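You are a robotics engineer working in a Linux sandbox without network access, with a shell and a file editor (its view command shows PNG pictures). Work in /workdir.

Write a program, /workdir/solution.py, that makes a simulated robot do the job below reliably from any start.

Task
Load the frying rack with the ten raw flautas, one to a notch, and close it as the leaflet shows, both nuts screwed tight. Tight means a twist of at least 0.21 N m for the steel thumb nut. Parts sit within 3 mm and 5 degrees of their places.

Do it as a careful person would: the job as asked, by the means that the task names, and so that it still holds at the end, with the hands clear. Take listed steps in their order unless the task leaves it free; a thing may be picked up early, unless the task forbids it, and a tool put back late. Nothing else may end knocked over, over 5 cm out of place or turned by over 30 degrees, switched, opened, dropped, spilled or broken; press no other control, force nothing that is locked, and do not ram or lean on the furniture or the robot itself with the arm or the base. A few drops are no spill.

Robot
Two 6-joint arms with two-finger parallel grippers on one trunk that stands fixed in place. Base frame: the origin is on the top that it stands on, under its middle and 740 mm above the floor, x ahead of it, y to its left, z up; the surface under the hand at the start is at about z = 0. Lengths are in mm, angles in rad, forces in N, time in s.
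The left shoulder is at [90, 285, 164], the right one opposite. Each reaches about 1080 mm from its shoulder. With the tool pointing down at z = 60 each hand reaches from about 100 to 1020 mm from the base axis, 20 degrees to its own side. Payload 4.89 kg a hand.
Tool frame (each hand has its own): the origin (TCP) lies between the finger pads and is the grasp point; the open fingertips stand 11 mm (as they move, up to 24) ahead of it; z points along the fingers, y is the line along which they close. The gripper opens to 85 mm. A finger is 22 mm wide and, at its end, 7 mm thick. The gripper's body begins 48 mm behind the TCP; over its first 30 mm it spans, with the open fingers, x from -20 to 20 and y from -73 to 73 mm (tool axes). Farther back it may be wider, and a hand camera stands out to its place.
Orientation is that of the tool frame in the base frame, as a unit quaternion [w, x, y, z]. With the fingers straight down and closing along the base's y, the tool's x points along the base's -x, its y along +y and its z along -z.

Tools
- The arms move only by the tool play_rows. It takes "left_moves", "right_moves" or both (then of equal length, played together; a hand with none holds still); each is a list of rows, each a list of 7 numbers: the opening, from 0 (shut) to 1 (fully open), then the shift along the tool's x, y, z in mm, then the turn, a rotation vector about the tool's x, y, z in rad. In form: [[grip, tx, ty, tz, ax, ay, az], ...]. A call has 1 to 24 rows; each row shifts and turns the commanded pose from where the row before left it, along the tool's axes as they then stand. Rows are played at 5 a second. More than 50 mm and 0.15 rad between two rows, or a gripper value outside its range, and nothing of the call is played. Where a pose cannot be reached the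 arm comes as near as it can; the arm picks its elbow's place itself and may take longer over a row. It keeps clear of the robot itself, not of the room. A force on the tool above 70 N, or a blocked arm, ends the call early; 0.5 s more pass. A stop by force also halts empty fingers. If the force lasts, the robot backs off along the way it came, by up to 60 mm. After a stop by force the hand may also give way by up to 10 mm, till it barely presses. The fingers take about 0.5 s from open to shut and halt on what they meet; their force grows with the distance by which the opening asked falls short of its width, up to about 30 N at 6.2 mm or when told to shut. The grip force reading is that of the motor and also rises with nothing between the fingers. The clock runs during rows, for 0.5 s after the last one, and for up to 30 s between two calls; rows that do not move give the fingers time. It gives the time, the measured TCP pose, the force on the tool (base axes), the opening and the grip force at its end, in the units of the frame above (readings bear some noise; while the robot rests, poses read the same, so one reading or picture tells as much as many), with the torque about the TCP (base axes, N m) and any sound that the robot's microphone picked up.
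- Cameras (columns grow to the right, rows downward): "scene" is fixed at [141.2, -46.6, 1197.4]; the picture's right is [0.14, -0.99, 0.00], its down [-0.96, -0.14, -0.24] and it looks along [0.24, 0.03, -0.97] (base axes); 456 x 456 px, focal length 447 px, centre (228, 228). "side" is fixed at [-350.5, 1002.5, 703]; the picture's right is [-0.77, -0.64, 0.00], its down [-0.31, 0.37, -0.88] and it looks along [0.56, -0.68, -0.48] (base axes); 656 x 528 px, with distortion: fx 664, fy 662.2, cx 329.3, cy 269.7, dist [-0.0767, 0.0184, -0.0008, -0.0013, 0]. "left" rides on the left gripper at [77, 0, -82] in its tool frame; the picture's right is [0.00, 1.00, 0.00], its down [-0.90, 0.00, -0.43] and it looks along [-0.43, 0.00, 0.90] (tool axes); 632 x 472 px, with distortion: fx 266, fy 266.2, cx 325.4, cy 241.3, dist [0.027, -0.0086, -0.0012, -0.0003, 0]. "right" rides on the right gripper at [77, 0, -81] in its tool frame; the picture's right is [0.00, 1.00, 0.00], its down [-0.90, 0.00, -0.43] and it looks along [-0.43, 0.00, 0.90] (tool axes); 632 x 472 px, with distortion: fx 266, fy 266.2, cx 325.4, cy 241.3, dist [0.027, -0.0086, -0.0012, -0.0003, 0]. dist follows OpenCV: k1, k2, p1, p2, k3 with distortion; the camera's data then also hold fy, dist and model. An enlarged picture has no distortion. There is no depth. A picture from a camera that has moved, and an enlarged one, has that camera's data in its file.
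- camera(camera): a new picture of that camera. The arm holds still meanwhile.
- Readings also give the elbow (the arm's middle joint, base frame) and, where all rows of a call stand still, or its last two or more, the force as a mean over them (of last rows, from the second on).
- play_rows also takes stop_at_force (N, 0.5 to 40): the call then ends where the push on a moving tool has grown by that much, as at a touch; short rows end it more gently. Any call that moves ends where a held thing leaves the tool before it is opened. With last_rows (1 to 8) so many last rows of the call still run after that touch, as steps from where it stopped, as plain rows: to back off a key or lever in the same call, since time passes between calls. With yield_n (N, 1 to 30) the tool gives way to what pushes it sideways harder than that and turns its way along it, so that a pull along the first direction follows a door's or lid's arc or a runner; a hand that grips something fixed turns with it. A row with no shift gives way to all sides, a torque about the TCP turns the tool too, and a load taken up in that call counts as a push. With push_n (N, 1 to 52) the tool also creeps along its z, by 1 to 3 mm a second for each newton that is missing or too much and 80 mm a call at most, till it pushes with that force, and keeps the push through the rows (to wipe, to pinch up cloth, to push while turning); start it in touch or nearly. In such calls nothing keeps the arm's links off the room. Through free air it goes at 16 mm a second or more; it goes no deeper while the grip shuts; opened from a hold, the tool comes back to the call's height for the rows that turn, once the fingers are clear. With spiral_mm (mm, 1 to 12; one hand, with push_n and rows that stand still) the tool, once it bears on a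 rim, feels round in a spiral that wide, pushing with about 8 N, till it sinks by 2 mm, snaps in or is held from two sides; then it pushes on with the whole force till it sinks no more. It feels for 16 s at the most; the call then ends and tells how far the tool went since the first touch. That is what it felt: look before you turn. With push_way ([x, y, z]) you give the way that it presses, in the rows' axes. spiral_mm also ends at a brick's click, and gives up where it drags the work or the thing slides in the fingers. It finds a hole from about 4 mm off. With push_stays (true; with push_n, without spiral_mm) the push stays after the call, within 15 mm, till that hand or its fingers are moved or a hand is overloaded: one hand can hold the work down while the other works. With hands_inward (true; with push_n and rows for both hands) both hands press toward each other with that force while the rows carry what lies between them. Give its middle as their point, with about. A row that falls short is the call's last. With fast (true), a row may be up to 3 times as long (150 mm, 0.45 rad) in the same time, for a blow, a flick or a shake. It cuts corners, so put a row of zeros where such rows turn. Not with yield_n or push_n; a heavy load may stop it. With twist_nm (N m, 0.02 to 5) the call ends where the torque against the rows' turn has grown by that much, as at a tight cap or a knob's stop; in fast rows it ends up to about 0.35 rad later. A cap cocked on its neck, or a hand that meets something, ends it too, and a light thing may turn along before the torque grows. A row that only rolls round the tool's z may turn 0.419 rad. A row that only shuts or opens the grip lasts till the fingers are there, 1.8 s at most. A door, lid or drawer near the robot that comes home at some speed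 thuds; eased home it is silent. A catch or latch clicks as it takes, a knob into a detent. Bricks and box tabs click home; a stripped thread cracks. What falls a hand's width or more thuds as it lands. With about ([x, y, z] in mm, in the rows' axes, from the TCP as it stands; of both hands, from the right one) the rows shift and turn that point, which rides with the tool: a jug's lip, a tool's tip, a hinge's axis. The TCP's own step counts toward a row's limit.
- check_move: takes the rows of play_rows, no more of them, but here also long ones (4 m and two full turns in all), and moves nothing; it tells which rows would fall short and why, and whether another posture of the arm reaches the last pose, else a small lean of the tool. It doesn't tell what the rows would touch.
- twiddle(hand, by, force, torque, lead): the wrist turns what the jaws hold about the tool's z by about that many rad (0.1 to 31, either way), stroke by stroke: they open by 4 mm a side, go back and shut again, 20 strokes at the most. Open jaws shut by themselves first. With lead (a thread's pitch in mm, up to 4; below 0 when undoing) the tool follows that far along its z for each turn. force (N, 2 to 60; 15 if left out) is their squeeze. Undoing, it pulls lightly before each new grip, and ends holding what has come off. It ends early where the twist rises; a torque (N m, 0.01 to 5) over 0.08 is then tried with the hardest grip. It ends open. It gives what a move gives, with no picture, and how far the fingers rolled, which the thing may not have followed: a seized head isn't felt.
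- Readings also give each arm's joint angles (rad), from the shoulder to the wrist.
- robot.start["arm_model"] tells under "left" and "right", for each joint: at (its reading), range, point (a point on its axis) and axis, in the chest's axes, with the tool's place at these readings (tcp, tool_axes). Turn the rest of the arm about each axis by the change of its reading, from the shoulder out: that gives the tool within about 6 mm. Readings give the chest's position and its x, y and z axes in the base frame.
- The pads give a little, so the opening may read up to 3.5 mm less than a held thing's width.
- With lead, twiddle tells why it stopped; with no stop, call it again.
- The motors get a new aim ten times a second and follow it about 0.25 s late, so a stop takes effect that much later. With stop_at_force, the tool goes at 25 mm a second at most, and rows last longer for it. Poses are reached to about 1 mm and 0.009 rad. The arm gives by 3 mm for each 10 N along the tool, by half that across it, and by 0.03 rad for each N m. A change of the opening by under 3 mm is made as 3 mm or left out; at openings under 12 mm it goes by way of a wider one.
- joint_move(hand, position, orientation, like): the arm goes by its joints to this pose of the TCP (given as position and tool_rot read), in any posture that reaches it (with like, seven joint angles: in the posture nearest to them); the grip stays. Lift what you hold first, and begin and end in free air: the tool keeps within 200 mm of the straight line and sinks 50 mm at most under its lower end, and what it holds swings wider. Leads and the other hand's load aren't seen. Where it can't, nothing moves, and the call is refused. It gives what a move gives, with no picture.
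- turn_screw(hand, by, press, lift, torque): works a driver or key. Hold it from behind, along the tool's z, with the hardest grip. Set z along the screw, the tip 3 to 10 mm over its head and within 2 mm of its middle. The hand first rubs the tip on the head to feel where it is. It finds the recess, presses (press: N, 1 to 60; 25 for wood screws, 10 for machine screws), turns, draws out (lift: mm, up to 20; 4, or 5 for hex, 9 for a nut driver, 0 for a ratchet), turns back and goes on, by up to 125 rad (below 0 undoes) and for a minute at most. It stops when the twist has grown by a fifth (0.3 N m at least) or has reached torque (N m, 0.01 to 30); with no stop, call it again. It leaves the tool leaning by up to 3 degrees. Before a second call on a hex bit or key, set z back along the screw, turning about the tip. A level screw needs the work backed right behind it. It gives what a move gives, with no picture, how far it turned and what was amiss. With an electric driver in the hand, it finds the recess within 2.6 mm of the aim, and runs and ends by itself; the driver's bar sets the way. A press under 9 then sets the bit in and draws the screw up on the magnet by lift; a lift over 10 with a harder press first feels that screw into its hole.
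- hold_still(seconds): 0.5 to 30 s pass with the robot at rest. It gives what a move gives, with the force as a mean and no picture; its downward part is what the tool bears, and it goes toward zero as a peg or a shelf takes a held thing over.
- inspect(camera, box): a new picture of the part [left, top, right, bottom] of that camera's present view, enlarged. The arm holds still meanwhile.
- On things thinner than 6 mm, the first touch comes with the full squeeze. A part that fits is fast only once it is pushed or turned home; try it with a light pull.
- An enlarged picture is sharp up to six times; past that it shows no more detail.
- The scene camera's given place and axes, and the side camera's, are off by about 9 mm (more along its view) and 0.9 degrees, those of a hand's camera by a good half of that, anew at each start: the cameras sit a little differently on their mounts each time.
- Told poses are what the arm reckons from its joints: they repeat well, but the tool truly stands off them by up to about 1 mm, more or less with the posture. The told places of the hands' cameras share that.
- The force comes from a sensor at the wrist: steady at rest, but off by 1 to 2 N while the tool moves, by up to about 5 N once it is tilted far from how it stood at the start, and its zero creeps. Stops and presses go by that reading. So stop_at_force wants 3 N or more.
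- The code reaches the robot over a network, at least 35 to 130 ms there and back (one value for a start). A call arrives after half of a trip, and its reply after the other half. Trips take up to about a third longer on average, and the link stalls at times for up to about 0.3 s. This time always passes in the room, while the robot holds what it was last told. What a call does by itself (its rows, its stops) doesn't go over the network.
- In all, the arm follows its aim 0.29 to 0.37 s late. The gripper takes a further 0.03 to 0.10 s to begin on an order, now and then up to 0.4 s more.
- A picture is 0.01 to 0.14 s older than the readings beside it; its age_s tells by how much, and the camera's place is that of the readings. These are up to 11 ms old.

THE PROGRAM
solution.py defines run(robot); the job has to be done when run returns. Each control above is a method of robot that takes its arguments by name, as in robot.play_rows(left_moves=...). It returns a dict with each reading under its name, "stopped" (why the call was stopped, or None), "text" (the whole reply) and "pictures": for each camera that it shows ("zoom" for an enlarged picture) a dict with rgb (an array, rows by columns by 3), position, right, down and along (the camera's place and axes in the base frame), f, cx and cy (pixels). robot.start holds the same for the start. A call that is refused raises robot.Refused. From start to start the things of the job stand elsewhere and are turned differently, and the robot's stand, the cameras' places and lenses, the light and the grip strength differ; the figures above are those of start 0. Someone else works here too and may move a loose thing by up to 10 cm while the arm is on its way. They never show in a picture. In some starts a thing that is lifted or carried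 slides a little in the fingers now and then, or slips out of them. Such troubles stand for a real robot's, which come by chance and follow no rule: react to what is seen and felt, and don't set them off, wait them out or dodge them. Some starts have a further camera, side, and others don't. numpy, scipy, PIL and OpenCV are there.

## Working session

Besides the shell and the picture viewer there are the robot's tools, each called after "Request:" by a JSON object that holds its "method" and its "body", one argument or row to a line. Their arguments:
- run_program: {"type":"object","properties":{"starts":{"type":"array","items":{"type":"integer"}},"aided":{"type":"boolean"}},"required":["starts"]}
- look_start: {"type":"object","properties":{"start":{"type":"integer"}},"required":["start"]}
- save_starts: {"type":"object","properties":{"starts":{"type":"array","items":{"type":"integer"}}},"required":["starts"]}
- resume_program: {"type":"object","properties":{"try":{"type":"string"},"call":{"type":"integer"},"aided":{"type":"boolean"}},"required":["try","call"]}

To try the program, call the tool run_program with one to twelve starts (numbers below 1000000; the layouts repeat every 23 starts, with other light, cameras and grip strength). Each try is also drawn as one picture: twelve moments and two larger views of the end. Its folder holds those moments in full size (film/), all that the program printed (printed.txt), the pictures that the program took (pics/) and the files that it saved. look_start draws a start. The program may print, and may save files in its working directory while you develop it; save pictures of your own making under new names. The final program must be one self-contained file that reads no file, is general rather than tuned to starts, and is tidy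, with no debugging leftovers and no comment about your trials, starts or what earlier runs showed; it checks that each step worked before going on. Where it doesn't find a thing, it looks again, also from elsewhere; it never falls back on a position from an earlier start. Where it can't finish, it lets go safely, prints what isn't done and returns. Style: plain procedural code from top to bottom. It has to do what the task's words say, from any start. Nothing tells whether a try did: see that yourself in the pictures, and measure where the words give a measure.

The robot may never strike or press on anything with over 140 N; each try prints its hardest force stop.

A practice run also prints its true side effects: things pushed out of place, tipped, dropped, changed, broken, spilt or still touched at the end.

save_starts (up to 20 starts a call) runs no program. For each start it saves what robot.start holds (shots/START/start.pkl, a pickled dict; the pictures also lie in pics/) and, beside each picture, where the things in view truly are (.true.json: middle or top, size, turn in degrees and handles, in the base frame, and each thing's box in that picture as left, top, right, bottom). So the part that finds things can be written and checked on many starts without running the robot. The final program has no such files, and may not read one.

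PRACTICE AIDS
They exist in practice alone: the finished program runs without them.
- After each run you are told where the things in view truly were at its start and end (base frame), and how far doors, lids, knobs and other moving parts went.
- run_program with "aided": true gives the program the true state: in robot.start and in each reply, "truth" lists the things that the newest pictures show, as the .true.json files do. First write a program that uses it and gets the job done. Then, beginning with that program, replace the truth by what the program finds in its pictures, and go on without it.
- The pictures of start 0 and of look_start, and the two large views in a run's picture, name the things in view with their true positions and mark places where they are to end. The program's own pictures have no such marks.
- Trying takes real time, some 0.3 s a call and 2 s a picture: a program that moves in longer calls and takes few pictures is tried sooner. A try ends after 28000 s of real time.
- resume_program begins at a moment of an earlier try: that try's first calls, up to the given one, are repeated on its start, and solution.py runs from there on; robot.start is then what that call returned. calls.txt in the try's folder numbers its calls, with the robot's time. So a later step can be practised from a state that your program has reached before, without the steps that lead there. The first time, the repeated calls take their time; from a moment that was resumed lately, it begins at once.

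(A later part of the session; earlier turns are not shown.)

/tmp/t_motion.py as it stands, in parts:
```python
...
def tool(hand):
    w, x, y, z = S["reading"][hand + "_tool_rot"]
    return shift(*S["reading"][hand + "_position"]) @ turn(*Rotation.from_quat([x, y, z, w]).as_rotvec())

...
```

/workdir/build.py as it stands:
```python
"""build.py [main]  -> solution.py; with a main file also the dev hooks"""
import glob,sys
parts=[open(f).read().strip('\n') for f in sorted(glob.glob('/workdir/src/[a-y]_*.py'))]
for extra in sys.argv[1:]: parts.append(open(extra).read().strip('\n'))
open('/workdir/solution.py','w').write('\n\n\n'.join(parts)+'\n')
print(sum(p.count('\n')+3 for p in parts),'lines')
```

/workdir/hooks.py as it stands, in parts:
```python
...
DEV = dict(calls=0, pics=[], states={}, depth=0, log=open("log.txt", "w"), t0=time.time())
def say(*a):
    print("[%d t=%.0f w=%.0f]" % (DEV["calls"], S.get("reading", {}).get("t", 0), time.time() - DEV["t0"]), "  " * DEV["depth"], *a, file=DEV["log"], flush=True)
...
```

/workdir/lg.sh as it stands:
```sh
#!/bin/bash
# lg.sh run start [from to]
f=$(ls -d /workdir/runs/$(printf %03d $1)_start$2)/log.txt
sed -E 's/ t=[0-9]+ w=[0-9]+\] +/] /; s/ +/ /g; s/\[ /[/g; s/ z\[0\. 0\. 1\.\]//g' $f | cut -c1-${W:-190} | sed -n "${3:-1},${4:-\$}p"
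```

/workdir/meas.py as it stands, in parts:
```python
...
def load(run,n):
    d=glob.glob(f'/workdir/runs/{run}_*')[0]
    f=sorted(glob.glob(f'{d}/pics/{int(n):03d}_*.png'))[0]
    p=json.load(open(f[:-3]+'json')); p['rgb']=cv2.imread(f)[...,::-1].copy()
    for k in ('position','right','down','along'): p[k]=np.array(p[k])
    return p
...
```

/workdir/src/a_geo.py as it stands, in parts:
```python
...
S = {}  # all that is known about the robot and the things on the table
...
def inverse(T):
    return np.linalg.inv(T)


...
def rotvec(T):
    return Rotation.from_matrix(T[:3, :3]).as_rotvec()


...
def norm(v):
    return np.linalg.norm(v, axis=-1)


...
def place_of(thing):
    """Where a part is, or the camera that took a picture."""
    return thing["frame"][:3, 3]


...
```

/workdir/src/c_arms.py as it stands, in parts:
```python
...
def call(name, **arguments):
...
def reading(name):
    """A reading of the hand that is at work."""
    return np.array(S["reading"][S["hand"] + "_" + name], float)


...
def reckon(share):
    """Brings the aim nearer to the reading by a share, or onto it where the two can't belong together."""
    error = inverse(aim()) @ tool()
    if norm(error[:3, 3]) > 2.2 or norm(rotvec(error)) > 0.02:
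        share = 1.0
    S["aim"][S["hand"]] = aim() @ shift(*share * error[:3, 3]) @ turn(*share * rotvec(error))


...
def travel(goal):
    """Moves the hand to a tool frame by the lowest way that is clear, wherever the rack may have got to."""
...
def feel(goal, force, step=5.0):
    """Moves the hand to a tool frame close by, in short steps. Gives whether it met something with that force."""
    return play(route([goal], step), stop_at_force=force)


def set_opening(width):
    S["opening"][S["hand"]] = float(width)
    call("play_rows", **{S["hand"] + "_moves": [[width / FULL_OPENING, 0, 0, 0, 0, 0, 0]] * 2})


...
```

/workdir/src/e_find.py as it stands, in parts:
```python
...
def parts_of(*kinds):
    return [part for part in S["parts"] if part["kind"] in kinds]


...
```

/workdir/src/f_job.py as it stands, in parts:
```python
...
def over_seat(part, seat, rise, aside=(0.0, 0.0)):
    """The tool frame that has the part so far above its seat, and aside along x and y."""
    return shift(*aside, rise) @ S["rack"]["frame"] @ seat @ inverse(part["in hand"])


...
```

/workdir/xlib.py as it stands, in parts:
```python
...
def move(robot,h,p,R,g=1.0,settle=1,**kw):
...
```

Request:
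{"method": "run_program", "body": {
  "starts": [200,201,202,203,204,205]
}}

```text
start 200: the program ran to its end; ended at 1375 s after 688 calls; force stops 0; side effects: none; picture: runs/036_start200/film.png
truly, at the start (base frame, mm): rack base middle [383.0, -25.0, 59.0], turned -95.0 degrees; raw flauta middle [284.0, 373.0, 20.0], turned -88.0 degrees; raw flauta middle [285.0, 326.0, 20.0], turned -88.0 degrees; raw flauta middle [286.0, 279.0, 20.0], turned -88.0 degrees; raw flauta middle [287.0, 232.0, 20.0], turned -88.0 degrees; raw flauta middle [289.0, 185.0, 20.0], turned -88.0 degrees; dark spacer middle [252.0, -82.0, 15.0], turned -58.0 degrees; dark spacer middle [216.0, -154.0, 15.0], turned -50.0 degrees; raw flauta middle [434.0, 377.0, 20.0], turned -88.0 degrees; raw flauta middle [435.0, 330.0, 20.0], turned -88.0 degrees; raw flauta middle [436.0, 283.0, 20.0], turned -88.0 degrees; raw flauta middle [437.0, 236.0, 20.0], turned -88.0 degrees; raw flauta middle [439.0, 189.0, 20.0], turned -88.0 degrees; dark spacer middle [148.0, -375.0, 15.0], turned -13.0 degrees; dark spacer middle [220.0, -359.0, 23.0], turned -150.0 degrees; notched tier middle [315.0, -345.0, 31.0], turned -90.0 degrees
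truly, at the end (base frame, mm): rack base middle [382.0, -25.0, 59.0], turned -95.0 degrees; raw flauta middle [379.0, -65.0, 26.0], turned -95.0 degrees; raw flauta middle [390.0, 55.0, 26.0], turned -95.0 degrees; raw flauta middle [387.0, 16.0, 26.0], turned -95.0 degrees; raw flauta middle [374.0, -106.0, 64.0], turned -96.0 degrees; raw flauta middle [374.0, -105.0, 26.0], turned -95.0 degrees; dark spacer middle [394.0, 96.0, 29.0], turned -80.0 degrees; dark spacer middle [371.0, -147.0, 29.0], turned -47.0 degrees; raw flauta middle [379.0, -66.0, 64.0], turned -95.0 degrees; raw flauta middle [383.0, -24.0, 64.0], turned -95.0 degrees; raw flauta middle [390.0, 57.0, 64.0], turned -95.0 degrees; raw flauta middle [386.0, 18.0, 64.0], turned -95.0 degrees; raw flauta middle [382.0, -25.0, 26.0], turned -95.0 degrees; dark spacer middle [393.0, 97.0, 67.0], turned 16.0 degrees; dark spacer middle [370.0, -147.0, 67.0], turned -118.0 degrees; notched tier middle [383.0, -24.0, 54.0], turned 85.0 degrees
The rack is loaded and closed, and both nuts are tight.
twist test [(0.001, 0.25), (0.01, 0.24), (0.024, 0.26), (0.034, 0.34)]
twist test [(0.007, 0.2), (0.02, 0.19), (0.034, 0.12), (0.039, 0.18), (0.056, 0.11), (0.072, 0.13), (0.077, 0.09), (0.092, 0.09)]

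start 201: the program ran to its end; ended at 1460 s after 765 calls; force stops 0; side effects: none; picture: runs/036_start201/film.png
truly, at the start (base frame, mm): rack base middle [314.0, 28.0, 59.0], turned 165.0 degrees; raw flauta middle [291.0, 477.0, 20.0], turned -92.0 degrees; raw flauta middle [289.0, 430.0, 20.0], turned -92.0 degrees; raw flauta middle [288.0, 383.0, 20.0], turned -92.0 degrees; raw flauta middle [286.0, 336.0, 20.0], turned -92.0 degrees; raw flauta middle [284.0, 289.0, 20.0], turned -92.0 degrees; dark spacer middle [238.0, -113.0, 23.0], turned -90.0 degrees; dark spacer middle [173.0, -148.0, 15.0], turned 9.0 degrees; raw flauta middle [441.0, 472.0, 20.0], turned -92.0 degrees; raw flauta middle [439.0, 425.0, 20.0], turned -92.0 degrees; raw flauta middle [438.0, 378.0, 20.0], turned -92.0 degrees; raw flauta middle [436.0, 331.0, 20.0], turned -92.0 degrees; raw flauta middle [434.0, 284.0, 20.0], turned -92.0 degrees; dark spacer middle [178.0, -294.0, 15.0], turned -110.0 degrees; dark spacer middle [194.0, -210.0, 15.0], turned -32.0 degrees; notched tier middle [315.0, -245.0, 31.0], turned -90.0 degrees
truly, at the end (base frame, mm): rack base middle [314.0, 27.0, 59.0], turned 165.0 degrees; raw flauta middle [393.0, 7.0, 26.0], turned 165.0 degrees; raw flauta middle [354.0, 18.0, 26.0], turned 165.0 degrees; raw flauta middle [313.0, 27.0, 26.0], turned 165.0 degrees; raw flauta middle [237.0, 49.0, 26.0], turned 165.0 degrees; raw flauta middle [393.0, 7.0, 64.0], turned 165.0 degrees; dark spacer middle [196.0, 58.0, 67.0], turned -75.0 degrees; dark spacer middle [431.0, -4.0, 29.0], turned 2.0 degrees; raw flauta middle [277.0, 37.0, 64.0], turned 165.0 degrees; raw flauta middle [237.0, 48.0, 64.0],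 turned 165.0 degrees; raw flauta middle [275.0, 36.0, 26.0], turned 165.0 degrees; raw flauta middle [353.0, 17.0, 64.0], turned 166.0 degrees; raw flauta middle [314.0, 29.0, 64.0], turned 166.0 degrees; dark spacer middle [432.0, -4.0, 67.0], turned -109.0 degrees; dark spacer middle [195.0, 59.0, 29.0], turned -9.0 degrees; notched tier middle [314.0, 27.0, 54.0], turned 165.0 degrees
Trying again: the flauta left the fingers
Trying again: the nut left the fingers
The rack is loaded and closed, and both nuts are tight.
twist test [(0.004, 0.16), (0.016, 0.14), (0.03, 0.16), (0.042, 0.14), (0.054, 0.14), (0.068, 0.16), (0.082, 0.12), (0.096, 0.12)]
twist test [(0.012, 0.11), (0.024, 0.09), (0.038, 0.06), (0.05, 0.03), (0.054, 0.08), (0.066, 0.09), (0.08, 0.07), (0.094, 0.06)]

start 202: the program ran to its end; ended at 1374 s after 727 calls; force stops 0; side effects: none; picture: runs/036_start202/film.png
truly, at the start (base frame, mm): rack base middle [392.0, 67.0, 59.0], turned -94.0 degrees; raw flauta middle [294.0, 472.0, 20.0], turned -92.0 degrees; raw flauta middle [292.0, 425.0, 20.0], turned -92.0 degrees; raw flauta middle [291.0, 378.0, 20.0], turned -92.0 degrees; raw flauta middle [289.0, 331.0, 20.0], turned -92.0 degrees; raw flauta middle [288.0, 284.0, 20.0], turned -92.0 degrees; dark spacer middle [207.0, -31.0, 15.0], turned -15.0 degrees; dark spacer middle [204.0, 22.0, 15.0], turned 154.0 degrees; raw flauta middle [444.0, 467.0, 20.0], turned -92.0 degrees; raw flauta middle [442.0, 420.0, 20.0], turned -92.0 degrees; raw flauta middle [441.0, 373.0, 20.0], turned -92.0 degrees; raw flauta middle [439.0, 326.0, 20.0], turned -92.0 degrees; raw flauta middle [438.0, 279.0, 20.0], turned -92.0 degrees; dark spacer middle [140.0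, -317.0, 15.0], turned -164.0 degrees; dark spacer middle [157.0, -214.0, 15.0], turned -75.0 degrees; notched tier middle [320.0, -257.0, 31.0], turned -91.0 degrees
truly, at the end (base frame, mm): rack base middle [392.0, 67.0, 59.0], turned -94.0 degrees; raw flauta middle [395.0, 107.0, 64.0], turned -95.0 degrees; raw flauta middle [397.0, 148.0, 64.0], turned -94.0 degrees; raw flauta middle [392.0, 68.0, 26.0], turned -94.0 degrees; raw flauta middle [385.0, -14.0, 26.0], turned -94.0 degrees; raw flauta middle [390.0, 26.0, 26.0], turned -94.0 degrees; dark spacer middle [382.0, -54.0, 29.0], turned -45.0 degrees; raw flauta middle [399.0, 148.0, 26.0], turned -94.0 degrees; raw flauta middle [386.0, -13.0, 64.0], turned -94.0 degrees; raw flauta middle [395.0, 107.0, 26.0], turned -94.0 degrees; raw flauta middle [388.0, 27.0, 64.0], turned -94.0 degrees; raw flauta middle [392.0, 68.0, 64.0], turned -94.0 degrees; notched tier middle [391.0, 67.0, 54.0], turned -94.0 degrees; cover grid middle [391.0, 67.0, 86.0], turned -94.0 degrees; rack handle middle [391.0, 67.0, 132.0], turned -94.0 degrees; steel thumb nut middle [401.0, 189.0, 105.0], turned -132.0 degrees
The rack is loaded and closed, and both nuts are tight.
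twist test [(0.003, 0.15), (0.013, 0.24), (0.024, 0.33)]
twist test [(0.003, 0.04), (0.017, 0.17), (0.027, -0.02), (0.042, 0.1), (0.053, 0.06), (0.063, 0.06), (0.076, 0.09), (0.088, 0.06)]

start 203: the program ran to its end; ended at 1145 s after 701 calls; force stops 0; side effects: rack spacer0 is still touched; picture: runs/036_start203/film.png
truly, at the start (base frame, mm): rack base middle [331.0, 81.0, 59.0], turned -121.0 degrees; raw flauta middle [287.0, 474.0, 20.0], turned -90.0 degrees; raw flauta middle [287.0, 427.0, 20.0], turned -90.0 degrees; raw flauta middle [287.0, 380.0, 20.0], turned -90.0 degrees; raw flauta middle [287.0, 333.0, 20.0], turned -90.0 degrees; raw flauta middle [287.0, 286.0, 20.0], turned -90.0 degrees; dark spacer middle [185.0, -109.0, 10.0], turned -90.0 degrees; dark spacer middle [238.0, -162.0, 23.0], turned -90.0 degrees; raw flauta middle [437.0, 474.0, 20.0], turned -90.0 degrees; raw flauta middle [437.0, 427.0, 20.0], turned -90.0 degrees; raw flauta middle [437.0, 380.0, 20.0], turned -90.0 degrees; raw flauta middle [437.0, 333.0, 20.0], turned -90.0 degrees; raw flauta middle [437.0, 286.0, 20.0], turned -90.0 degrees; dark spacer middle [111.0, -208.0, 15.0], turned 61.0 degrees; dark spacer middle [141.0, -300.0, 15.0], turned 26.0 degrees; notched tier middle [315.0, -245.0, 31.0], turned -90.0 degrees
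truly, at the end (base frame, mm): rack base middle [331.0, 82.0, 59.0], turned -120.0 degrees; raw flauta middle [290.0, 12.0, 26.0], turned -121.0 degrees; raw flauta middle [289.0, 13.0, 64.0], turned -120.0 degrees; raw flauta middle [372.0, 152.0, 26.0], turned -120.0 degrees; raw flauta middle [310.0, 48.0, 26.0], turned -120.0 degrees; raw flauta middle [331.0, 82.0, 26.0], turned -120.0 degrees; dark spacer middle [431.0, -480.0, 307.0], turned -151.0 degrees; raw flauta middle [332.0, 83.0, 64.0], turned -120.0 degrees; raw flauta middle [351.0, 118.0, 64.0], turned -120.0 degrees; raw flauta middle [373.0, 152.0, 64.0], turned -120.0 degrees; raw flauta middle [310.0, 48.0, 64.0], turned -120.0 degrees; raw flauta middle [352.0, 117.0, 26.0], turned -120.0 degrees; dark spacer middle [269.0, -24.0, 67.0], turned 23.0 degrees; notched tier middle [331.0, 82.0, 55.0], turned -120.0 degrees; cover grid middle [420.0, -245.0, 24.0], turned -90.0 degrees; rack handle middle [493.0, -245.0, 50.0], turned -90.0 degrees
Trying again: the flauta left the fingers
Trying again: the flauta isn't where it was
Trying again: the flauta left the fingers
Trying again: the spacer catches on a post
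Trying again: the spacer catches on a post
Trying again: the spacer catches on a post
Stopped, as there is no free spot for the spacer. Not yet in place: spacer, grid, handle, nut, nut.
The hands aren't clear: there is no free spot for the spacer

start 204: the program ran to its end; ended at 1553 s after 814 calls; force stops 0; side effects: none; picture: runs/036_start204/film.png
truly, at the start (base frame, mm): rack base middle [304.0, 137.0, 59.0], turned 4.0 degrees; raw flauta middle [278.0, 480.0, 20.0], turned -91.0 degrees; raw flauta middle [277.0, 433.0, 20.0], turned -91.0 degrees; raw flauta middle [276.0, 386.0, 20.0], turned -91.0 degrees; raw flauta middle [275.0, 339.0, 20.0], turned -91.0 degrees; raw flauta middle [274.0, 292.0, 20.0], turned -91.0 degrees; dark spacer middle [257.0, 27.0, 15.0], turned -4.0 degrees; dark spacer middle [298.0, -30.0, 15.0], turned -17.0 degrees; raw flauta middle [428.0, 477.0, 20.0], turned -91.0 degrees; raw flauta middle [427.0, 430.0, 20.0], turned -91.0 degrees; raw flauta middle [426.0, 383.0, 20.0], turned -91.0 degrees; raw flauta middle [425.0, 336.0, 20.0], turned -91.0 degrees; raw flauta middle [424.0, 289.0, 20.0], turned -91.0 degrees; dark spacer middle [139.0, -259.0, 15.0], turned -156.0 degrees; dark spacer middle [238.0, -203.0, 23.0], turned 117.0 degrees; notched tier middle [315.0, -245.0, 31.0], turned -90.0 degrees
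truly, at the end (base frame, mm): rack base middle [304.0, 136.0, 59.0], turned 4.0 degrees; raw flauta middle [224.0, 131.0, 26.0], turned -176.0 degrees; raw flauta middle [385.0, 143.0, 26.0], turned -176.0 degrees; raw flauta middle [345.0, 138.0, 26.0], turned -176.0 degrees; raw flauta middle [264.0, 135.0, 26.0], turned -176.0 degrees; raw flauta middle [303.0, 136.0, 26.0], turned -176.0 degrees; dark spacer middle [426.0, 144.0, 29.0], turned -15.0 degrees; dark spacer middle [426.0, 144.0, 67.0], turned 161.0 degrees; raw flauta middle [304.0, 136.0, 64.0], turned -176.0 degrees; raw flauta middle [346.0, 138.0, 64.0], turned -176.0 degrees; raw flauta middle [386.0, 141.0, 64.0], turned -176.0 degrees; raw flauta middle [224.0, 131.0, 64.0], turned -176.0 degrees; raw flauta middle [265.0, 133.0, 64.0], turned -176.0 degrees; dark spacer middle [182.0, 128.0, 67.0], turned -153.0 degrees; dark spacer middle [182.0, 128.0, 29.0], turned 173.0 degrees; notched tier middle [305.0, 136.0, 54.0], turned -176.0 degrees
Trying again: the spacer left the fingers
Trying again: the flauta isn't where it was
Trying again: the fingers had no room round a spacer
The rack is loaded and closed, and both nuts are tight.
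twist test [(0.008, 0.07), (0.026, 0.06), (0.034, 0.05), (0.042, 0.05), (0.061, 0.03), (0.069, 0.04), (0.085, -0.01), (0.095, 0.04)]
twist test [(0.012, 0.07), (0.02, 0.08), (0.03, 0.05), (0.05, 0.0), (0.063, -0.02), (0.075, 0.02), (0.085, -0.01), (0.093, 0.14)]

start 205: the program ran to its end; ended at 1382 s after 739 calls; force stops 0; side effects: none; picture: runs/036_start205/film.png
truly, at the start (base frame, mm): rack base middle [347.0, 22.0, 59.0], turned -163.0 degrees; raw flauta middle [281.0, 389.0, 20.0], turned -90.0 degrees; raw flauta middle [281.0, 342.0, 20.0], turned -90.0 degrees; raw flauta middle [281.0, 295.0, 20.0], turned -90.0 degrees; raw flauta middle [281.0, 248.0, 20.0], turned -90.0 degrees; raw flauta middle [281.0, 201.0, 20.0], turned -90.0 degrees; dark spacer middle [343.0, -154.0, 15.0], turned -2.0 degrees; dark spacer middle [204.0, -242.0, 15.0], turned 20.0 degrees; raw flauta middle [431.0, 389.0, 20.0], turned -90.0 degrees; raw flauta middle [431.0, 342.0, 20.0], turned -90.0 degrees; raw flauta middle [431.0, 295.0, 20.0], turned -90.0 degrees; raw flauta middle [431.0, 248.0, 20.0], turned -90.0 degrees; raw flauta middle [431.0, 201.0, 20.0], turned -90.0 degrees; dark spacer middle [238.0, -311.0, 23.0], turned -90.0 degrees; dark spacer middle [197.0, -437.0, 15.0], turned -89.0 degrees; notched tier middle [315.0, -345.0, 31.0], turned -90.0 degrees
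truly, at the end (base frame, mm): rack base middle [347.0, 22.0, 59.0], turned -163.0 degrees; raw flauta middle [271.0, -2.0, 26.0], turned -163.0 degrees; raw flauta middle [309.0, 9.0, 26.0], turned -162.0 degrees; raw flauta middle [348.0, 22.0, 26.0], turned -162.0 degrees; raw flauta middle [387.0, 35.0, 26.0], turned -162.0 degrees; raw flauta middle [425.0, 45.0, 26.0], turned -163.0 degrees; dark spacer middle [231.0, -15.0, 29.0], turned 24.0 degrees; dark spacer middle [231.0, -15.0, 67.0], turned 69.0 degrees; raw flauta middle [270.0, -3.0, 64.0], turned -162.0 degrees; raw flauta middle [309.0, 10.0, 64.0], turned -163.0 degrees; raw flauta middle [348.0, 23.0, 64.0], turned -162.0 degrees; raw flauta middle [388.0, 35.0, 64.0], turned -162.0 degrees; raw flauta middle [426.0, 45.0, 64.0], turned -162.0 degrees; dark spacer middle [464.0, 58.0, 29.0], turned -58.0 degrees; dark spacer middle [464.0, 59.0, 67.0], turned -34.0 degrees; notched tier middle [348.0, 22.0, 55.0], turned 18.0 degrees
Trying again: the nut left the fingers
The rack is loaded and closed, and both nuts are tight.
twist test [(0.01, 0.12), (0.025, 0.06), (0.033, 0.08), (0.052, 0.06), (0.06, -0.07), (0.072, 0.03), (0.083, -0.01), (0.099, -0.02)]
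twist test [(0.004, 0.27)]
```

```bash
cd /workdir; for s in 200 201 202 204 205; do echo == $s; grep -E "twiddle|screw_on|TWIST" runs/036_start$s/log.txt | sed -E "s/ t=[0-9]+ w=[0-9]+\] +/] /; s/\{'by': 25, 'force': 15, 'torque': 0.32, 'lead': np.float64\(1.25\)\}//; s/ +/ /g" | cut -c1-200; done
```

```text
== 200
[589] twiddle {'stopped': None, 'fingers rolled': 19.199, 'strokes': 7} [ 371.3 -145.7 132.7] [-0.8 -1.4 0.1] [ 0.17 -0.11 0. ] 39.3
[591] screw_on -> rise 3.9 stopped False tight None L0.85
[596] twiddle {'stopped': 'the twist at the wrist rose to the torque asked for', 'fingers rolled': 18.466, 'strokes': 8} [ 370.1 -145.8 130.1] [-0.7 -1.3 0.1] [ 0.17 -0.09 0. ] 42.0
[597] screw_on -> rise 0.2 stopped True tight None L0.88
[599] screw_on -> rise 0.2 stopped True tight True L0.83
[641] twiddle {'stopped': None, 'fingers rolled': 18.85, 'strokes': 7} [392.8 96.7 132.7] [-1. -1.3 0.7] [ 0.18 -0.15 0.02] 41.7
[642] screw_on -> rise 3.6 stopped False tight None L0.83
[647] twiddle {'stopped': None, 'fingers rolled': 18.85, 'strokes': 7} [393. 97.6 129.4] [-0.5 -1.2 0.3] [ 0.14 -0.1 0.01] 41.1
[648] screw_on -> rise 0.0 stopped False tight None L0.84
[653] twiddle {'stopped': 'the twist at the wrist rose to the torque asked for', 'fingers rolled': 0.332, 'strokes': 2} [393.3 97.2 129.5] [-0.3 -1.6 1.2] [ 0.2 -0.05 0. ] 39.3
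[654] screw_on -> rise 0.0 stopped True tight None L0.84
[656] screw_on -> rise 0.3 stopped True tight True L0.86
[668] TWIST [(0.001, 0.25), (0.01, 0.24), (0.024, 0.26), (0.034, 0.34)] grip 33.8
[684] TWIST [(0.007, 0.2), (0.02, 0.19), (0.034, 0.12), (0.039, 0.18), (0.056, 0.11), (0.072, 0.13), (0.077, 0.09), (0.092, 0.09)] grip 34.0
== 201
[657] twiddle {'stopped': None, 'fingers rolled': 17.279, 'strokes': 7} [196. 58.7 131.8] [-1.1 0.1 -0.4] [-0.02 -0.19 -0.02] 39.2
[658] screw_on -> rise 4.3 stopped False tight None L0.80
[663] twiddle {'stopped': None, 'fingers rolled': 17.279, 'strokes': 7} [196.2 58.7 129.7] [-0.8 -0.3 -0.1] [ 0.04 -0.13 -0.01] 39.2
[664] screw_on -> rise 0.4 stopped False tight None L0.89
[669] twiddle {'stopped': 'the twist at the wrist rose to the torque asked for', 'fingers rolled': 3.56, 'strokes': 4} [195.9 58.5 127.7] [-0.9 -0.1 -0.4] [ 0.01 -0.13 -0.02] 39.2
[670] screw_on -> rise 0.0 stopped True tight None L0.88
[672] screw_on -> rise -0.6 stopped True tight True L0.85
[714] twiddle {'stopped': None, 'fingers rolled': 17.802, 'strokes': 7} [432.3 -3.6 134.2] [-0.6 0.3 -0.7] [-0.05 -0.09 -0.01] 39.2
[715] screw_on -> rise 4.7 stopped False tight None L0.85
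[720] twiddle {'stopped': None, 'fingers rolled': 17.802, 'strokes': 7} [431.8 -3.9 131.2] [-1. -0.2 -0.4] [ 0.02 -0.15 -0.02] 41.7
[721] screw_on -> rise 0.5 stopped False tight None L0.90
[726] twiddle {'stopped': 'the twist at the wrist rose to the torque asked for', 'fingers rolled': 2.513, 'strokes': 4} [432.3 -4. 129.6] [-1.3 0.4 -0.5] [-0.06 -0.19 0. ] 42.3
[727] screw_on -> rise 0.1 stopped True tight None L0.89
[729] screw_on -> rise 0.3 stopped True tight True L0.90
[745] TWIST [(0.004, 0.16), (0.016, 0.14), (0.03, 0.16), (0.042, 0.14), (0.054, 0.14), (0.068, 0.16), (0.082, 0.12), (0.096, 0.12)] grip 27.7
[761] TWIST [(0.012, 0.11), (0.024, 0.09), (0.038, 0.06), (0.05, 0.03), (0.054, 0.08), (0.066, 0.09), (0.08, 0.07), (0.094, 0.06)] grip 27.5
== 202
[620] twiddle {'stopped': None, 'fingers rolled': 19.024, 'strokes': 7} [382.7 -54.4 132.6] [ 1.1 -0.2 0. ] [ 0.04 0.14 -0.02] 41.1
[622] screw_on -> rise 3.9 stopped False tight None L0.80
[627] twiddle {'stopped': None, 'fingers rolled': 19.024, 'strokes': 7} [382.4 -54.2 127.6] [1. 0.3 0.3] [-0.03 0.14 -0.01] 41.1
[629] screw_on -> rise 0.0 stopped False tight None L0.88
[634] twiddle {'stopped': 'the twist at the wrist rose to the torque asked for', 'fingers rolled': 0.314, 'strokes': 2} [381.9 -54.7 128.2] [ 1.2 -0.3 0.8] [ 0.05 0.19 -0.01] 41.1
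[635] screw_on -> rise 0.0 stopped True tight None L0.86
[637] screw_on -> rise 0.2 stopped True tight True L0.85
[681] twiddle {'stopped': None, 'fingers rolled': 18.675, 'strokes': 7} [400.7 188.8 132.5] [0.8 0.4 0. ] [-0.05 0.12 -0.02] 42.0
[682] screw_on -> rise 5.1 stopped False tight None L0.65
[687] twiddle {'stopped': None, 'fingers rolled': 18.675, 'strokes': 7} [400.9 189. 129.8] [0.6 1. 0.3] [-0.12 0.08 -0.01] 41.7
[688] screw_on -> rise 0.8 stopped False tight None L0.84
[693] twiddle {'stopped': 'the twist at the wrist rose to the torque asked for', 'fingers rolled': 0.716, 'strokes': 2} [400.7 188.5 129.7] [0.9 0.4 0.3] [-0.06 0.12 -0.01] 39.3
[694] screw_on -> rise 1.0 stopped True tight None L0.86
[696] screw_on -> rise 0.5 stopped True tight True L0.84
[707] TWIST [(0.003, 0.15), (0.013, 0.24), (0.024, 0.33)] grip 36.3
[723] TWIST [(0.003, 0.04), (0.017, 0.17), (0.027, -0.02), (0.042, 0.1), (0.053, 0.06), (0.063, 0.06), (0.076, 0.09), (0.088, 0.06)] grip 35.6
== 204
[702] twiddle {'stopped': None, 'fingers rolled': 16.406, 'strokes': 6} [182.8 128.2 134.6] [-0.9 0.6 0. ] [-0.08 -0.15 0.04] 42.0
[703] screw_on -> rise 5.1 stopped False tight None L0.90
[708] twiddle {'stopped': None, 'fingers rolled': 16.406, 'strokes': 6} [182.3 128.1 129.9] [-0.5 0.7 0.5] [-0.07 -0.1 0.04] 41.6
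[709] screw_on -> rise 0.0 stopped False tight None L0.91
[714] twiddle {'stopped': 'the twist at the wrist rose to the torque asked for', 'fingers rolled': 4.904, 'strokes': 4} [182.8 127.2 129.5] [-0.5 0.8 -0.2] [-0.11 -0.09 0.03] 41.6
[715] screw_on -> rise 0.0 stopped True tight None L0.89
[717] screw_on -> rise 0.3 stopped True tight True L0.87
[763] twiddle {'stopped': None, 'fingers rolled': 17.802, 'strokes': 7} [425.6 143.5 133.7] [-0.6 0.4 -0.9] [-0.03 -0.09 0. ] 41.6
[764] screw_on -> rise 4.4 stopped False tight None L0.84
[769] twiddle {'stopped': None, 'fingers rolled': 17.802, 'strokes': 7} [426. 143.3 130.4] [-0.7 0.1 -0.6] [-0.03 -0.11 0.02] 42.0
[770] screw_on -> rise 1.1 stopped False tight None L0.82
[775] twiddle {'stopped': 'the twist at the wrist rose to the torque asked for', 'fingers rolled': 2.112, 'strokes': 4} [426.2 143.5 129.1] [-1. 0. 0.1] [ 0.01 -0.14 -0.01] 39.2
[776] screw_on -> rise 0.0 stopped True tight None L0.77
[778] screw_on -> rise -0.1 stopped True tight True L0.81
[794] TWIST [(0.008, 0.07), (0.026, 0.06), (0.034, 0.05), (0.042, 0.05), (0.061, 0.03), (0.069, 0.04), (0.085, -0.01), (0.095, 0.04)] grip 22.4
[810] TWIST [(0.012, 0.07), (0.02, 0.08), (0.03, 0.05), (0.05, 0.0), (0.063, -0.02), (0.075, 0.02), (0.085, -0.01), (0.093, 0.14)] grip 22.6
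== 205
[627] twiddle {'stopped': None, 'fingers rolled': 17.977, 'strokes': 7} [231. -14.8 132.4] [ 0. -0.6 -1. ] [ 0.1 0.01 -0.01] 42.0
[628] screw_on -> rise 4.3 stopped False tight None L0.82
[633] twiddle {'stopped': None, 'fingers rolled': 17.977, 'strokes': 7} [231.4 -13.8 127.8] [ 0.1 0.7 -0.6] [-0.09 0.02 -0.01] 41.5
[634] screw_on -> rise 0.0 stopped False tight None L0.86
[639] twiddle {'stopped': 'the twist at the wrist rose to the torque asked for', 'fingers rolled': 1.379, 'strokes': 3} [230.7 -14.4 128.4] [ 1. 0.8 -1.2] [-0.11 0.15 0.01] 41.2
[640] screw_on -> rise 0.0 stopped True tight None L0.88
[642] screw_on -> rise -0.8 stopped True tight True L0.88
[694] twiddle {'stopped': None, 'fingers rolled': 18.326, 'strokes': 7} [463.6 58.5 133. ] [0.2 0.2 0.4] [0. 0.03 0. ] 38.9
[695] screw_on -> rise 3.5 stopped False tight None L0.85
[700] twiddle {'stopped': None, 'fingers rolled': 18.326, 'strokes': 7} [463.2 58.9 130.5] [ 0.4 -0.2 -0.4] [ 0.03 0.06 -0.01] 42.0
[701] screw_on -> rise 0.0 stopped False tight None L0.84
[706] twiddle {'stopped': 'the twist at the wrist rose to the torque asked for', 'fingers rolled': 1.065, 'strokes': 3} [463.2 58.4 130.3] [ 0.6 -0.5 -0.2] [0.08 0.1 0. ] 41.2
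[707] screw_on -> rise 0.2 stopped True tight None L0.75
[709] screw_on -> rise -0.6 stopped True tight True L0.74
[725] TWIST [(0.01, 0.12), (0.025, 0.06), (0.033, 0.08), (0.052, 0.06), (0.06, -0.07), (0.072, 0.03), (0.083, -0.01), (0.099, -0.02)] grip 45.0
[734] TWIST [(0.004, 0.27)] grip 44.7
```

```bash
cd /workdir; tail -42 runs/036_start204/calls.txt | cut -c1-250; W=230 ./lg.sh 36 204 | tail -42 | head -24
```

```text
773 1468.1 s play_rows
774 1470.6 s play_rows
775 1494.5 s twiddle
776 1496.4 s play_rows
777 1497.5 s play_rows
778 1497.5 s inspect
779 1499.5 s check_move
780 1503.4 s play_rows
781 1503.6 s check_move
782 1508.1 s play_rows
783 1509.1 s play_rows
784 1510.4 s play_rows
785 1512.9 s play_rows
786 1514.1 s play_rows
787 1515.4 s play_rows
788 1516.7 s play_rows
789 1517.9 s play_rows
790 1519.2 s play_rows
791 1520.5 s play_rows
792 1521.7 s play_rows
793 1523.0 s play_rows
794 1524.3 s play_rows
795 1526.0 s play_rows
796 1527.2 s play_rows
797 1527.4 s check_move
798 1529.9 s play_rows
799 1530.9 s play_rows
800 1532.2 s play_rows
801 1534.8 s play_rows
802 1536.2 s play_rows
803 1537.5 s play_rows
804 1538.8 s play_rows
805 1540.0 s play_rows
806 1541.3 s play_rows
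807 1542.6 s play_rows
808 1543.8 s play_rows
809 1545.1 s play_rows
810 1546.4 s play_rows
811 1547.7 s play_rows
812 1548.9 s play_rows
813 1549.1 s check_move
814 1553.0 s play_rows
[776] ==== FILL nut [122. 0. 108.5]
[777] set_opening -> 42 None at [425.9 142.4 198.8] F[0. 0. -0.1] M[0.01 0. 0. ] w42.4 g0.0
[778] follow_rack -> pic153 base[304.5 134.8 0.7] yaw3. L0.88
[778] screw_on -> rise -0.1 stopped True tight True L0.81
[778] back_off
[780] travel -> T[430. -480. 330.] yaw0.00 lean[0. -0.]
[780] JOB ENDED
[782] travel -> T[182. 126.6 199.6] yaw0.33 lean[0. -0.01]
[783] set_opening -> 42 None at [183. 126.8 198.7] F[-0.8 -0.2 -0.3] M[0.04 -0.13 0.01] w42.4 g0.0
[785] feel -> False at [182.2 126.1 129.4] F[-1. 0.7 0.1] M[-0.1 -0.16 0.02] w42.4 g0.0 err[0.23 -0.51 -0.22]
[786] set_opening -> 0 None at [181.7 126.8 129.7] F[-2.2 2.7 2.1] M[-0.07 -0.19 -0.02] w27.6 g22.7
[794] TWIST [(0.008, 0.07), (0.026, 0.06), (0.034, 0.05), (0.042, 0.05), (0.061, 0.03), (0.069, 0.04), (0.085, -0.01), (0.095, 0.04)] grip 22.4
[795] set_opening -> 42 None at [181.6 126.9 129.7] F[0. 0. -0.2] M[0.01 -0.01 0.03] w42.0 g0.1
[798] travel -> T[426. 142.8 199.3] yaw0.33 lean[0. -0.01]
[799] set_opening -> 42 None at [426.2 142.6 199.9] F[-0.5 0.5 -0.1] M[-0.08 -0.08 0.01] w42.0 g0.0
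[801] feel -> False at [426.3 142.8 129.2] F[-0.9 0.8 0.2] M[-0.12 -0.14 0.02] w42.0 g0.0 err[0.34 0.04 -0.11]
[802] set_opening -> 0 None at [426.1 143.1 129.2] F[-0.8 -0.6 0. ] M[-0.02 -0.17 -0.07] w26.8 g23.0
[810] TWIST [(0.012, 0.07), (0.02, 0.08), (0.03, 0.05), (0.05, 0.0), (0.063, -0.02), (0.075, 0.02), (0.085, -0.01), (0.093, 0.14)] grip 22.6
[811] set_opening -> 42 None at [426.1 143.1 129.2] F[-0.9 0.2 0.4] M[-0.02 -0.14 0.02] w42.4 g0.0
[814] travel -> T[430. -480. 330.] yaw0.00 lean[0. -0.]
[814] END base[304.5 134.8 0.7] yaw3.7 L0.00 
[814] END handle[304.5 134.8 90.2] yaw3.7 L0.75 seated
[814] END tier[304.5 134.8 44.2] yaw3.7 L0.70 seated
[814] END grid[304.5 134.8 82.2] yaw-176.3 L0.55 seated
```

```bash
cd /workdir; cat > /tmp/g3.py <<'EOF'
def true_nut(nut):
    r = call("camera", camera=S["hand"])
    t = r["truth"]
    things = t if isinstance(t, list) else sum((v for v in t.values() if isinstance(v, list)), []) 
    nuts = [x for x in things if "nut" in str(x.get("name", x))]
    return min(nuts, key=lambda x: norm(np.array(x.get("middle", x.get("top")))[:2] - place_of(nut)[:2])) if nuts else str(t)[:600]
def go():
    DEV["limit"] += 300
    for nut in parts_of("nut")[:2]:
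        def down():
            set_opening(42); move(over_seat(nut, nut["seat"], 25)); feel(over_seat(nut, nut["seat"], 0), 4, step=3.5)
        def up(what):
            set_opening(42); reckon(1.0); move(over_seat(nut, nut["seat"], 50)); say("TRUE", what, true_nut(nut))
        travel(over_seat(nut, nut["seat"], 70)); up("at first")
        down(); set_opening(0); zero, T0, curve = reading("wrist_torque")[2], tool(), []
        for k in range(10):
            call("play_rows", **{S["hand"] + "_moves": [[0, 0, 0, 0, 0, 0, 0.025], [0] * 7]})
            curve.append((round(float(rotvec(inverse(T0) @ tool())[2]), 3), round(float(reading("wrist_torque")[2] - zero), 2), float(reading("width"))))
            if curve[-1][1] > 0.28: break
        say("SLOW", curve); up("after slow twist")
        for by, torque in ((2, 0.21), (2, 0.32), (-1.5, 0.6), (4, 0.08), (4, 0.15), (4, 0.21), (4, 0.32), (4, 0.32), (4, 0.42)):
            down()
            call("twiddle", hand=S["hand"], by=by, force=15, torque=torque, lead=np.copysign(1.25, by))
            S["opening"][S["hand"]], S["aim"][S["hand"]] = float(reading("width")), tool()
            up("after %s %s" % (by, torque))
EOF
python3 - <<'EOF'
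import pickle,glob
st=pickle.load(open('/workdir/runs/036_start204/log.pkl','rb'))[1]; print(sorted(st)[-6:])
EOF
python3 resm.py /tmp/g3.py 36:204:814; python3 -c "
import json,glob
f=sorted(glob.glob('/workdir/shots/*/pics/*right.true.json'))[0]; print(f, open(f).read()[:900])"
```

```text
[739, 762, 764, 770, 776, 814]
1917 lines
36:204:814 ([429.6, -479.8, 330.1], 'right', 814) set() 13 []
/workdir/shots/0/pics/000_right.true.json {"time_s": 0.0, "things": [{"name": "rack base", "centre": [321.0, -19.0, 59.0], "size": [280.0, 124.0, 117.0], "yaw": 122.0, "tilt": 0, "foot_top_z": [0.0, 117.0], "box": [297, -3, 503, 151]}, {"name": "raw flauta", "centre": [276.0, 389.0, 20.0], "size": [24.0, 23.0, 132.0], "yaw": -89.0, "tilt": 90, "foot_top_z": [8.0, 31.0]}, {"name": "raw flauta", "centre": [277.0, 342.0, 20.0], "size": [24.0, 23.0, 132.0], "yaw": -89.0, "tilt": 90, "foot_top_z": [8.0, 31.0], "box": [633, 27, 652, 78]}, {"name": "raw flauta", "centre": [278.0, 295.0, 20.0], "size": [24.0, 23.0, 132.0], "yaw": -89.0, "tilt": 90, "foot_top_z": [8.0, 31.0], "box": [602, -4, 652, 79]}, {"name": "raw flauta", "centre": [279.0, 248.0, 20.0], "size": [24.0, 23.0, 132.0], "yaw": -89.0, "tilt": 90, "foot_top_z": [8.0, 31.0], "box": [569, -4, 617, 81]}, {"name": "raw flauta", "centre": [280.0, 201.0, 20.0], "size": [24.0, 23.
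```

```bash
cd /workdir; python3 - <<'EOF'
s=open('/tmp/g3.py').read()
a=s.index('    t = r["truth"]'); b=s.index('def go():')
s=s[:a]+'''    t = r["truth"]
    try:
        things = t if isinstance(t, list) else t.get("things") or [x for v in t.values() for x in (v["things"] if isinstance(v, dict) else v)]
        nuts = [x for x in things if "nut" in x["name"]]
        return min(nuts, key=lambda x: norm(np.array(x["centre"])[:2] - place_of(nut)[:2]))
    except Exception as e:
        return repr(e) + str(t)[:3000]
'''+s[b:]
open('/tmp/g3.py','w').write(s)
EOF
python3 resm.py /tmp/g3.py 36:204:776
```

```text
1920 lines
36:204:776 ([426.0, 142.6, 199.1], 'right', 776) set() 13 []
```

Request:
{"method": "resume_program", "body": {
  "try": "036_start204",
  "call": 776,
  "aided": true
}}

```text
start 204: the program ran to its end; ended at 1984 s after 166 calls; force stops 0; side effects: none; picture: runs/037_start204/film.png
truly, at the start (base frame, mm): rack base middle [304.0, 137.0, 59.0], turned 4.0 degrees; raw flauta middle [278.0, 480.0, 20.0], turned -91.0 degrees; raw flauta middle [277.0, 433.0, 20.0], turned -91.0 degrees; raw flauta middle [276.0, 386.0, 20.0], turned -91.0 degrees; raw flauta middle [275.0, 339.0, 20.0], turned -91.0 degrees; raw flauta middle [274.0, 292.0, 20.0], turned -91.0 degrees; dark spacer middle [257.0, 27.0, 15.0], turned -4.0 degrees; dark spacer middle [298.0, -30.0, 15.0], turned -17.0 degrees; raw flauta middle [428.0, 477.0, 20.0], turned -91.0 degrees; raw flauta middle [427.0, 430.0, 20.0], turned -91.0 degrees; raw flauta middle [426.0, 383.0, 20.0], turned -91.0 degrees; raw flauta middle [425.0, 336.0, 20.0], turned -91.0 degrees; raw flauta middle [424.0, 289.0, 20.0], turned -91.0 degrees; dark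 spacer middle [139.0, -259.0, 15.0], turned -156.0 degrees; dark spacer middle [238.0, -203.0, 23.0], turned 117.0 degrees; notched tier middle [315.0, -245.0, 31.0], turned -90.0 degrees
truly, at the end (base frame, mm): rack base middle [304.0, 135.0, 59.0], turned 4.0 degrees; raw flauta middle [224.0, 130.0, 26.0], turned -176.0 degrees; raw flauta middle [384.0, 142.0, 26.0], turned -176.0 degrees; raw flauta middle [344.0, 137.0, 26.0], turned -176.0 degrees; raw flauta middle [264.0, 134.0, 26.0], turned -176.0 degrees; raw flauta middle [303.0, 135.0, 26.0], turned -176.0 degrees; dark spacer middle [425.0, 144.0, 29.0], turned -15.0 degrees; dark spacer middle [426.0, 143.0, 67.0], turned 162.0 degrees; raw flauta middle [304.0, 135.0, 64.0], turned -176.0 degrees; raw flauta middle [345.0, 137.0, 64.0], turned -176.0 degrees; raw flauta middle [385.0, 141.0, 64.0], turned -176.0 degrees; raw flauta middle [224.0, 129.0, 64.0], turned -176.0 degrees; raw flauta middle [264.0, 132.0, 64.0], turned -176.0 degrees; dark spacer middle [182.0, 127.0, 67.0], turned -152.0 degrees; dark spacer middle [182.0, 126.0, 29.0], turned 173.0 degrees; notched tier middle [304.0, 135.0, 54.0], turned -176.0 degrees
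```

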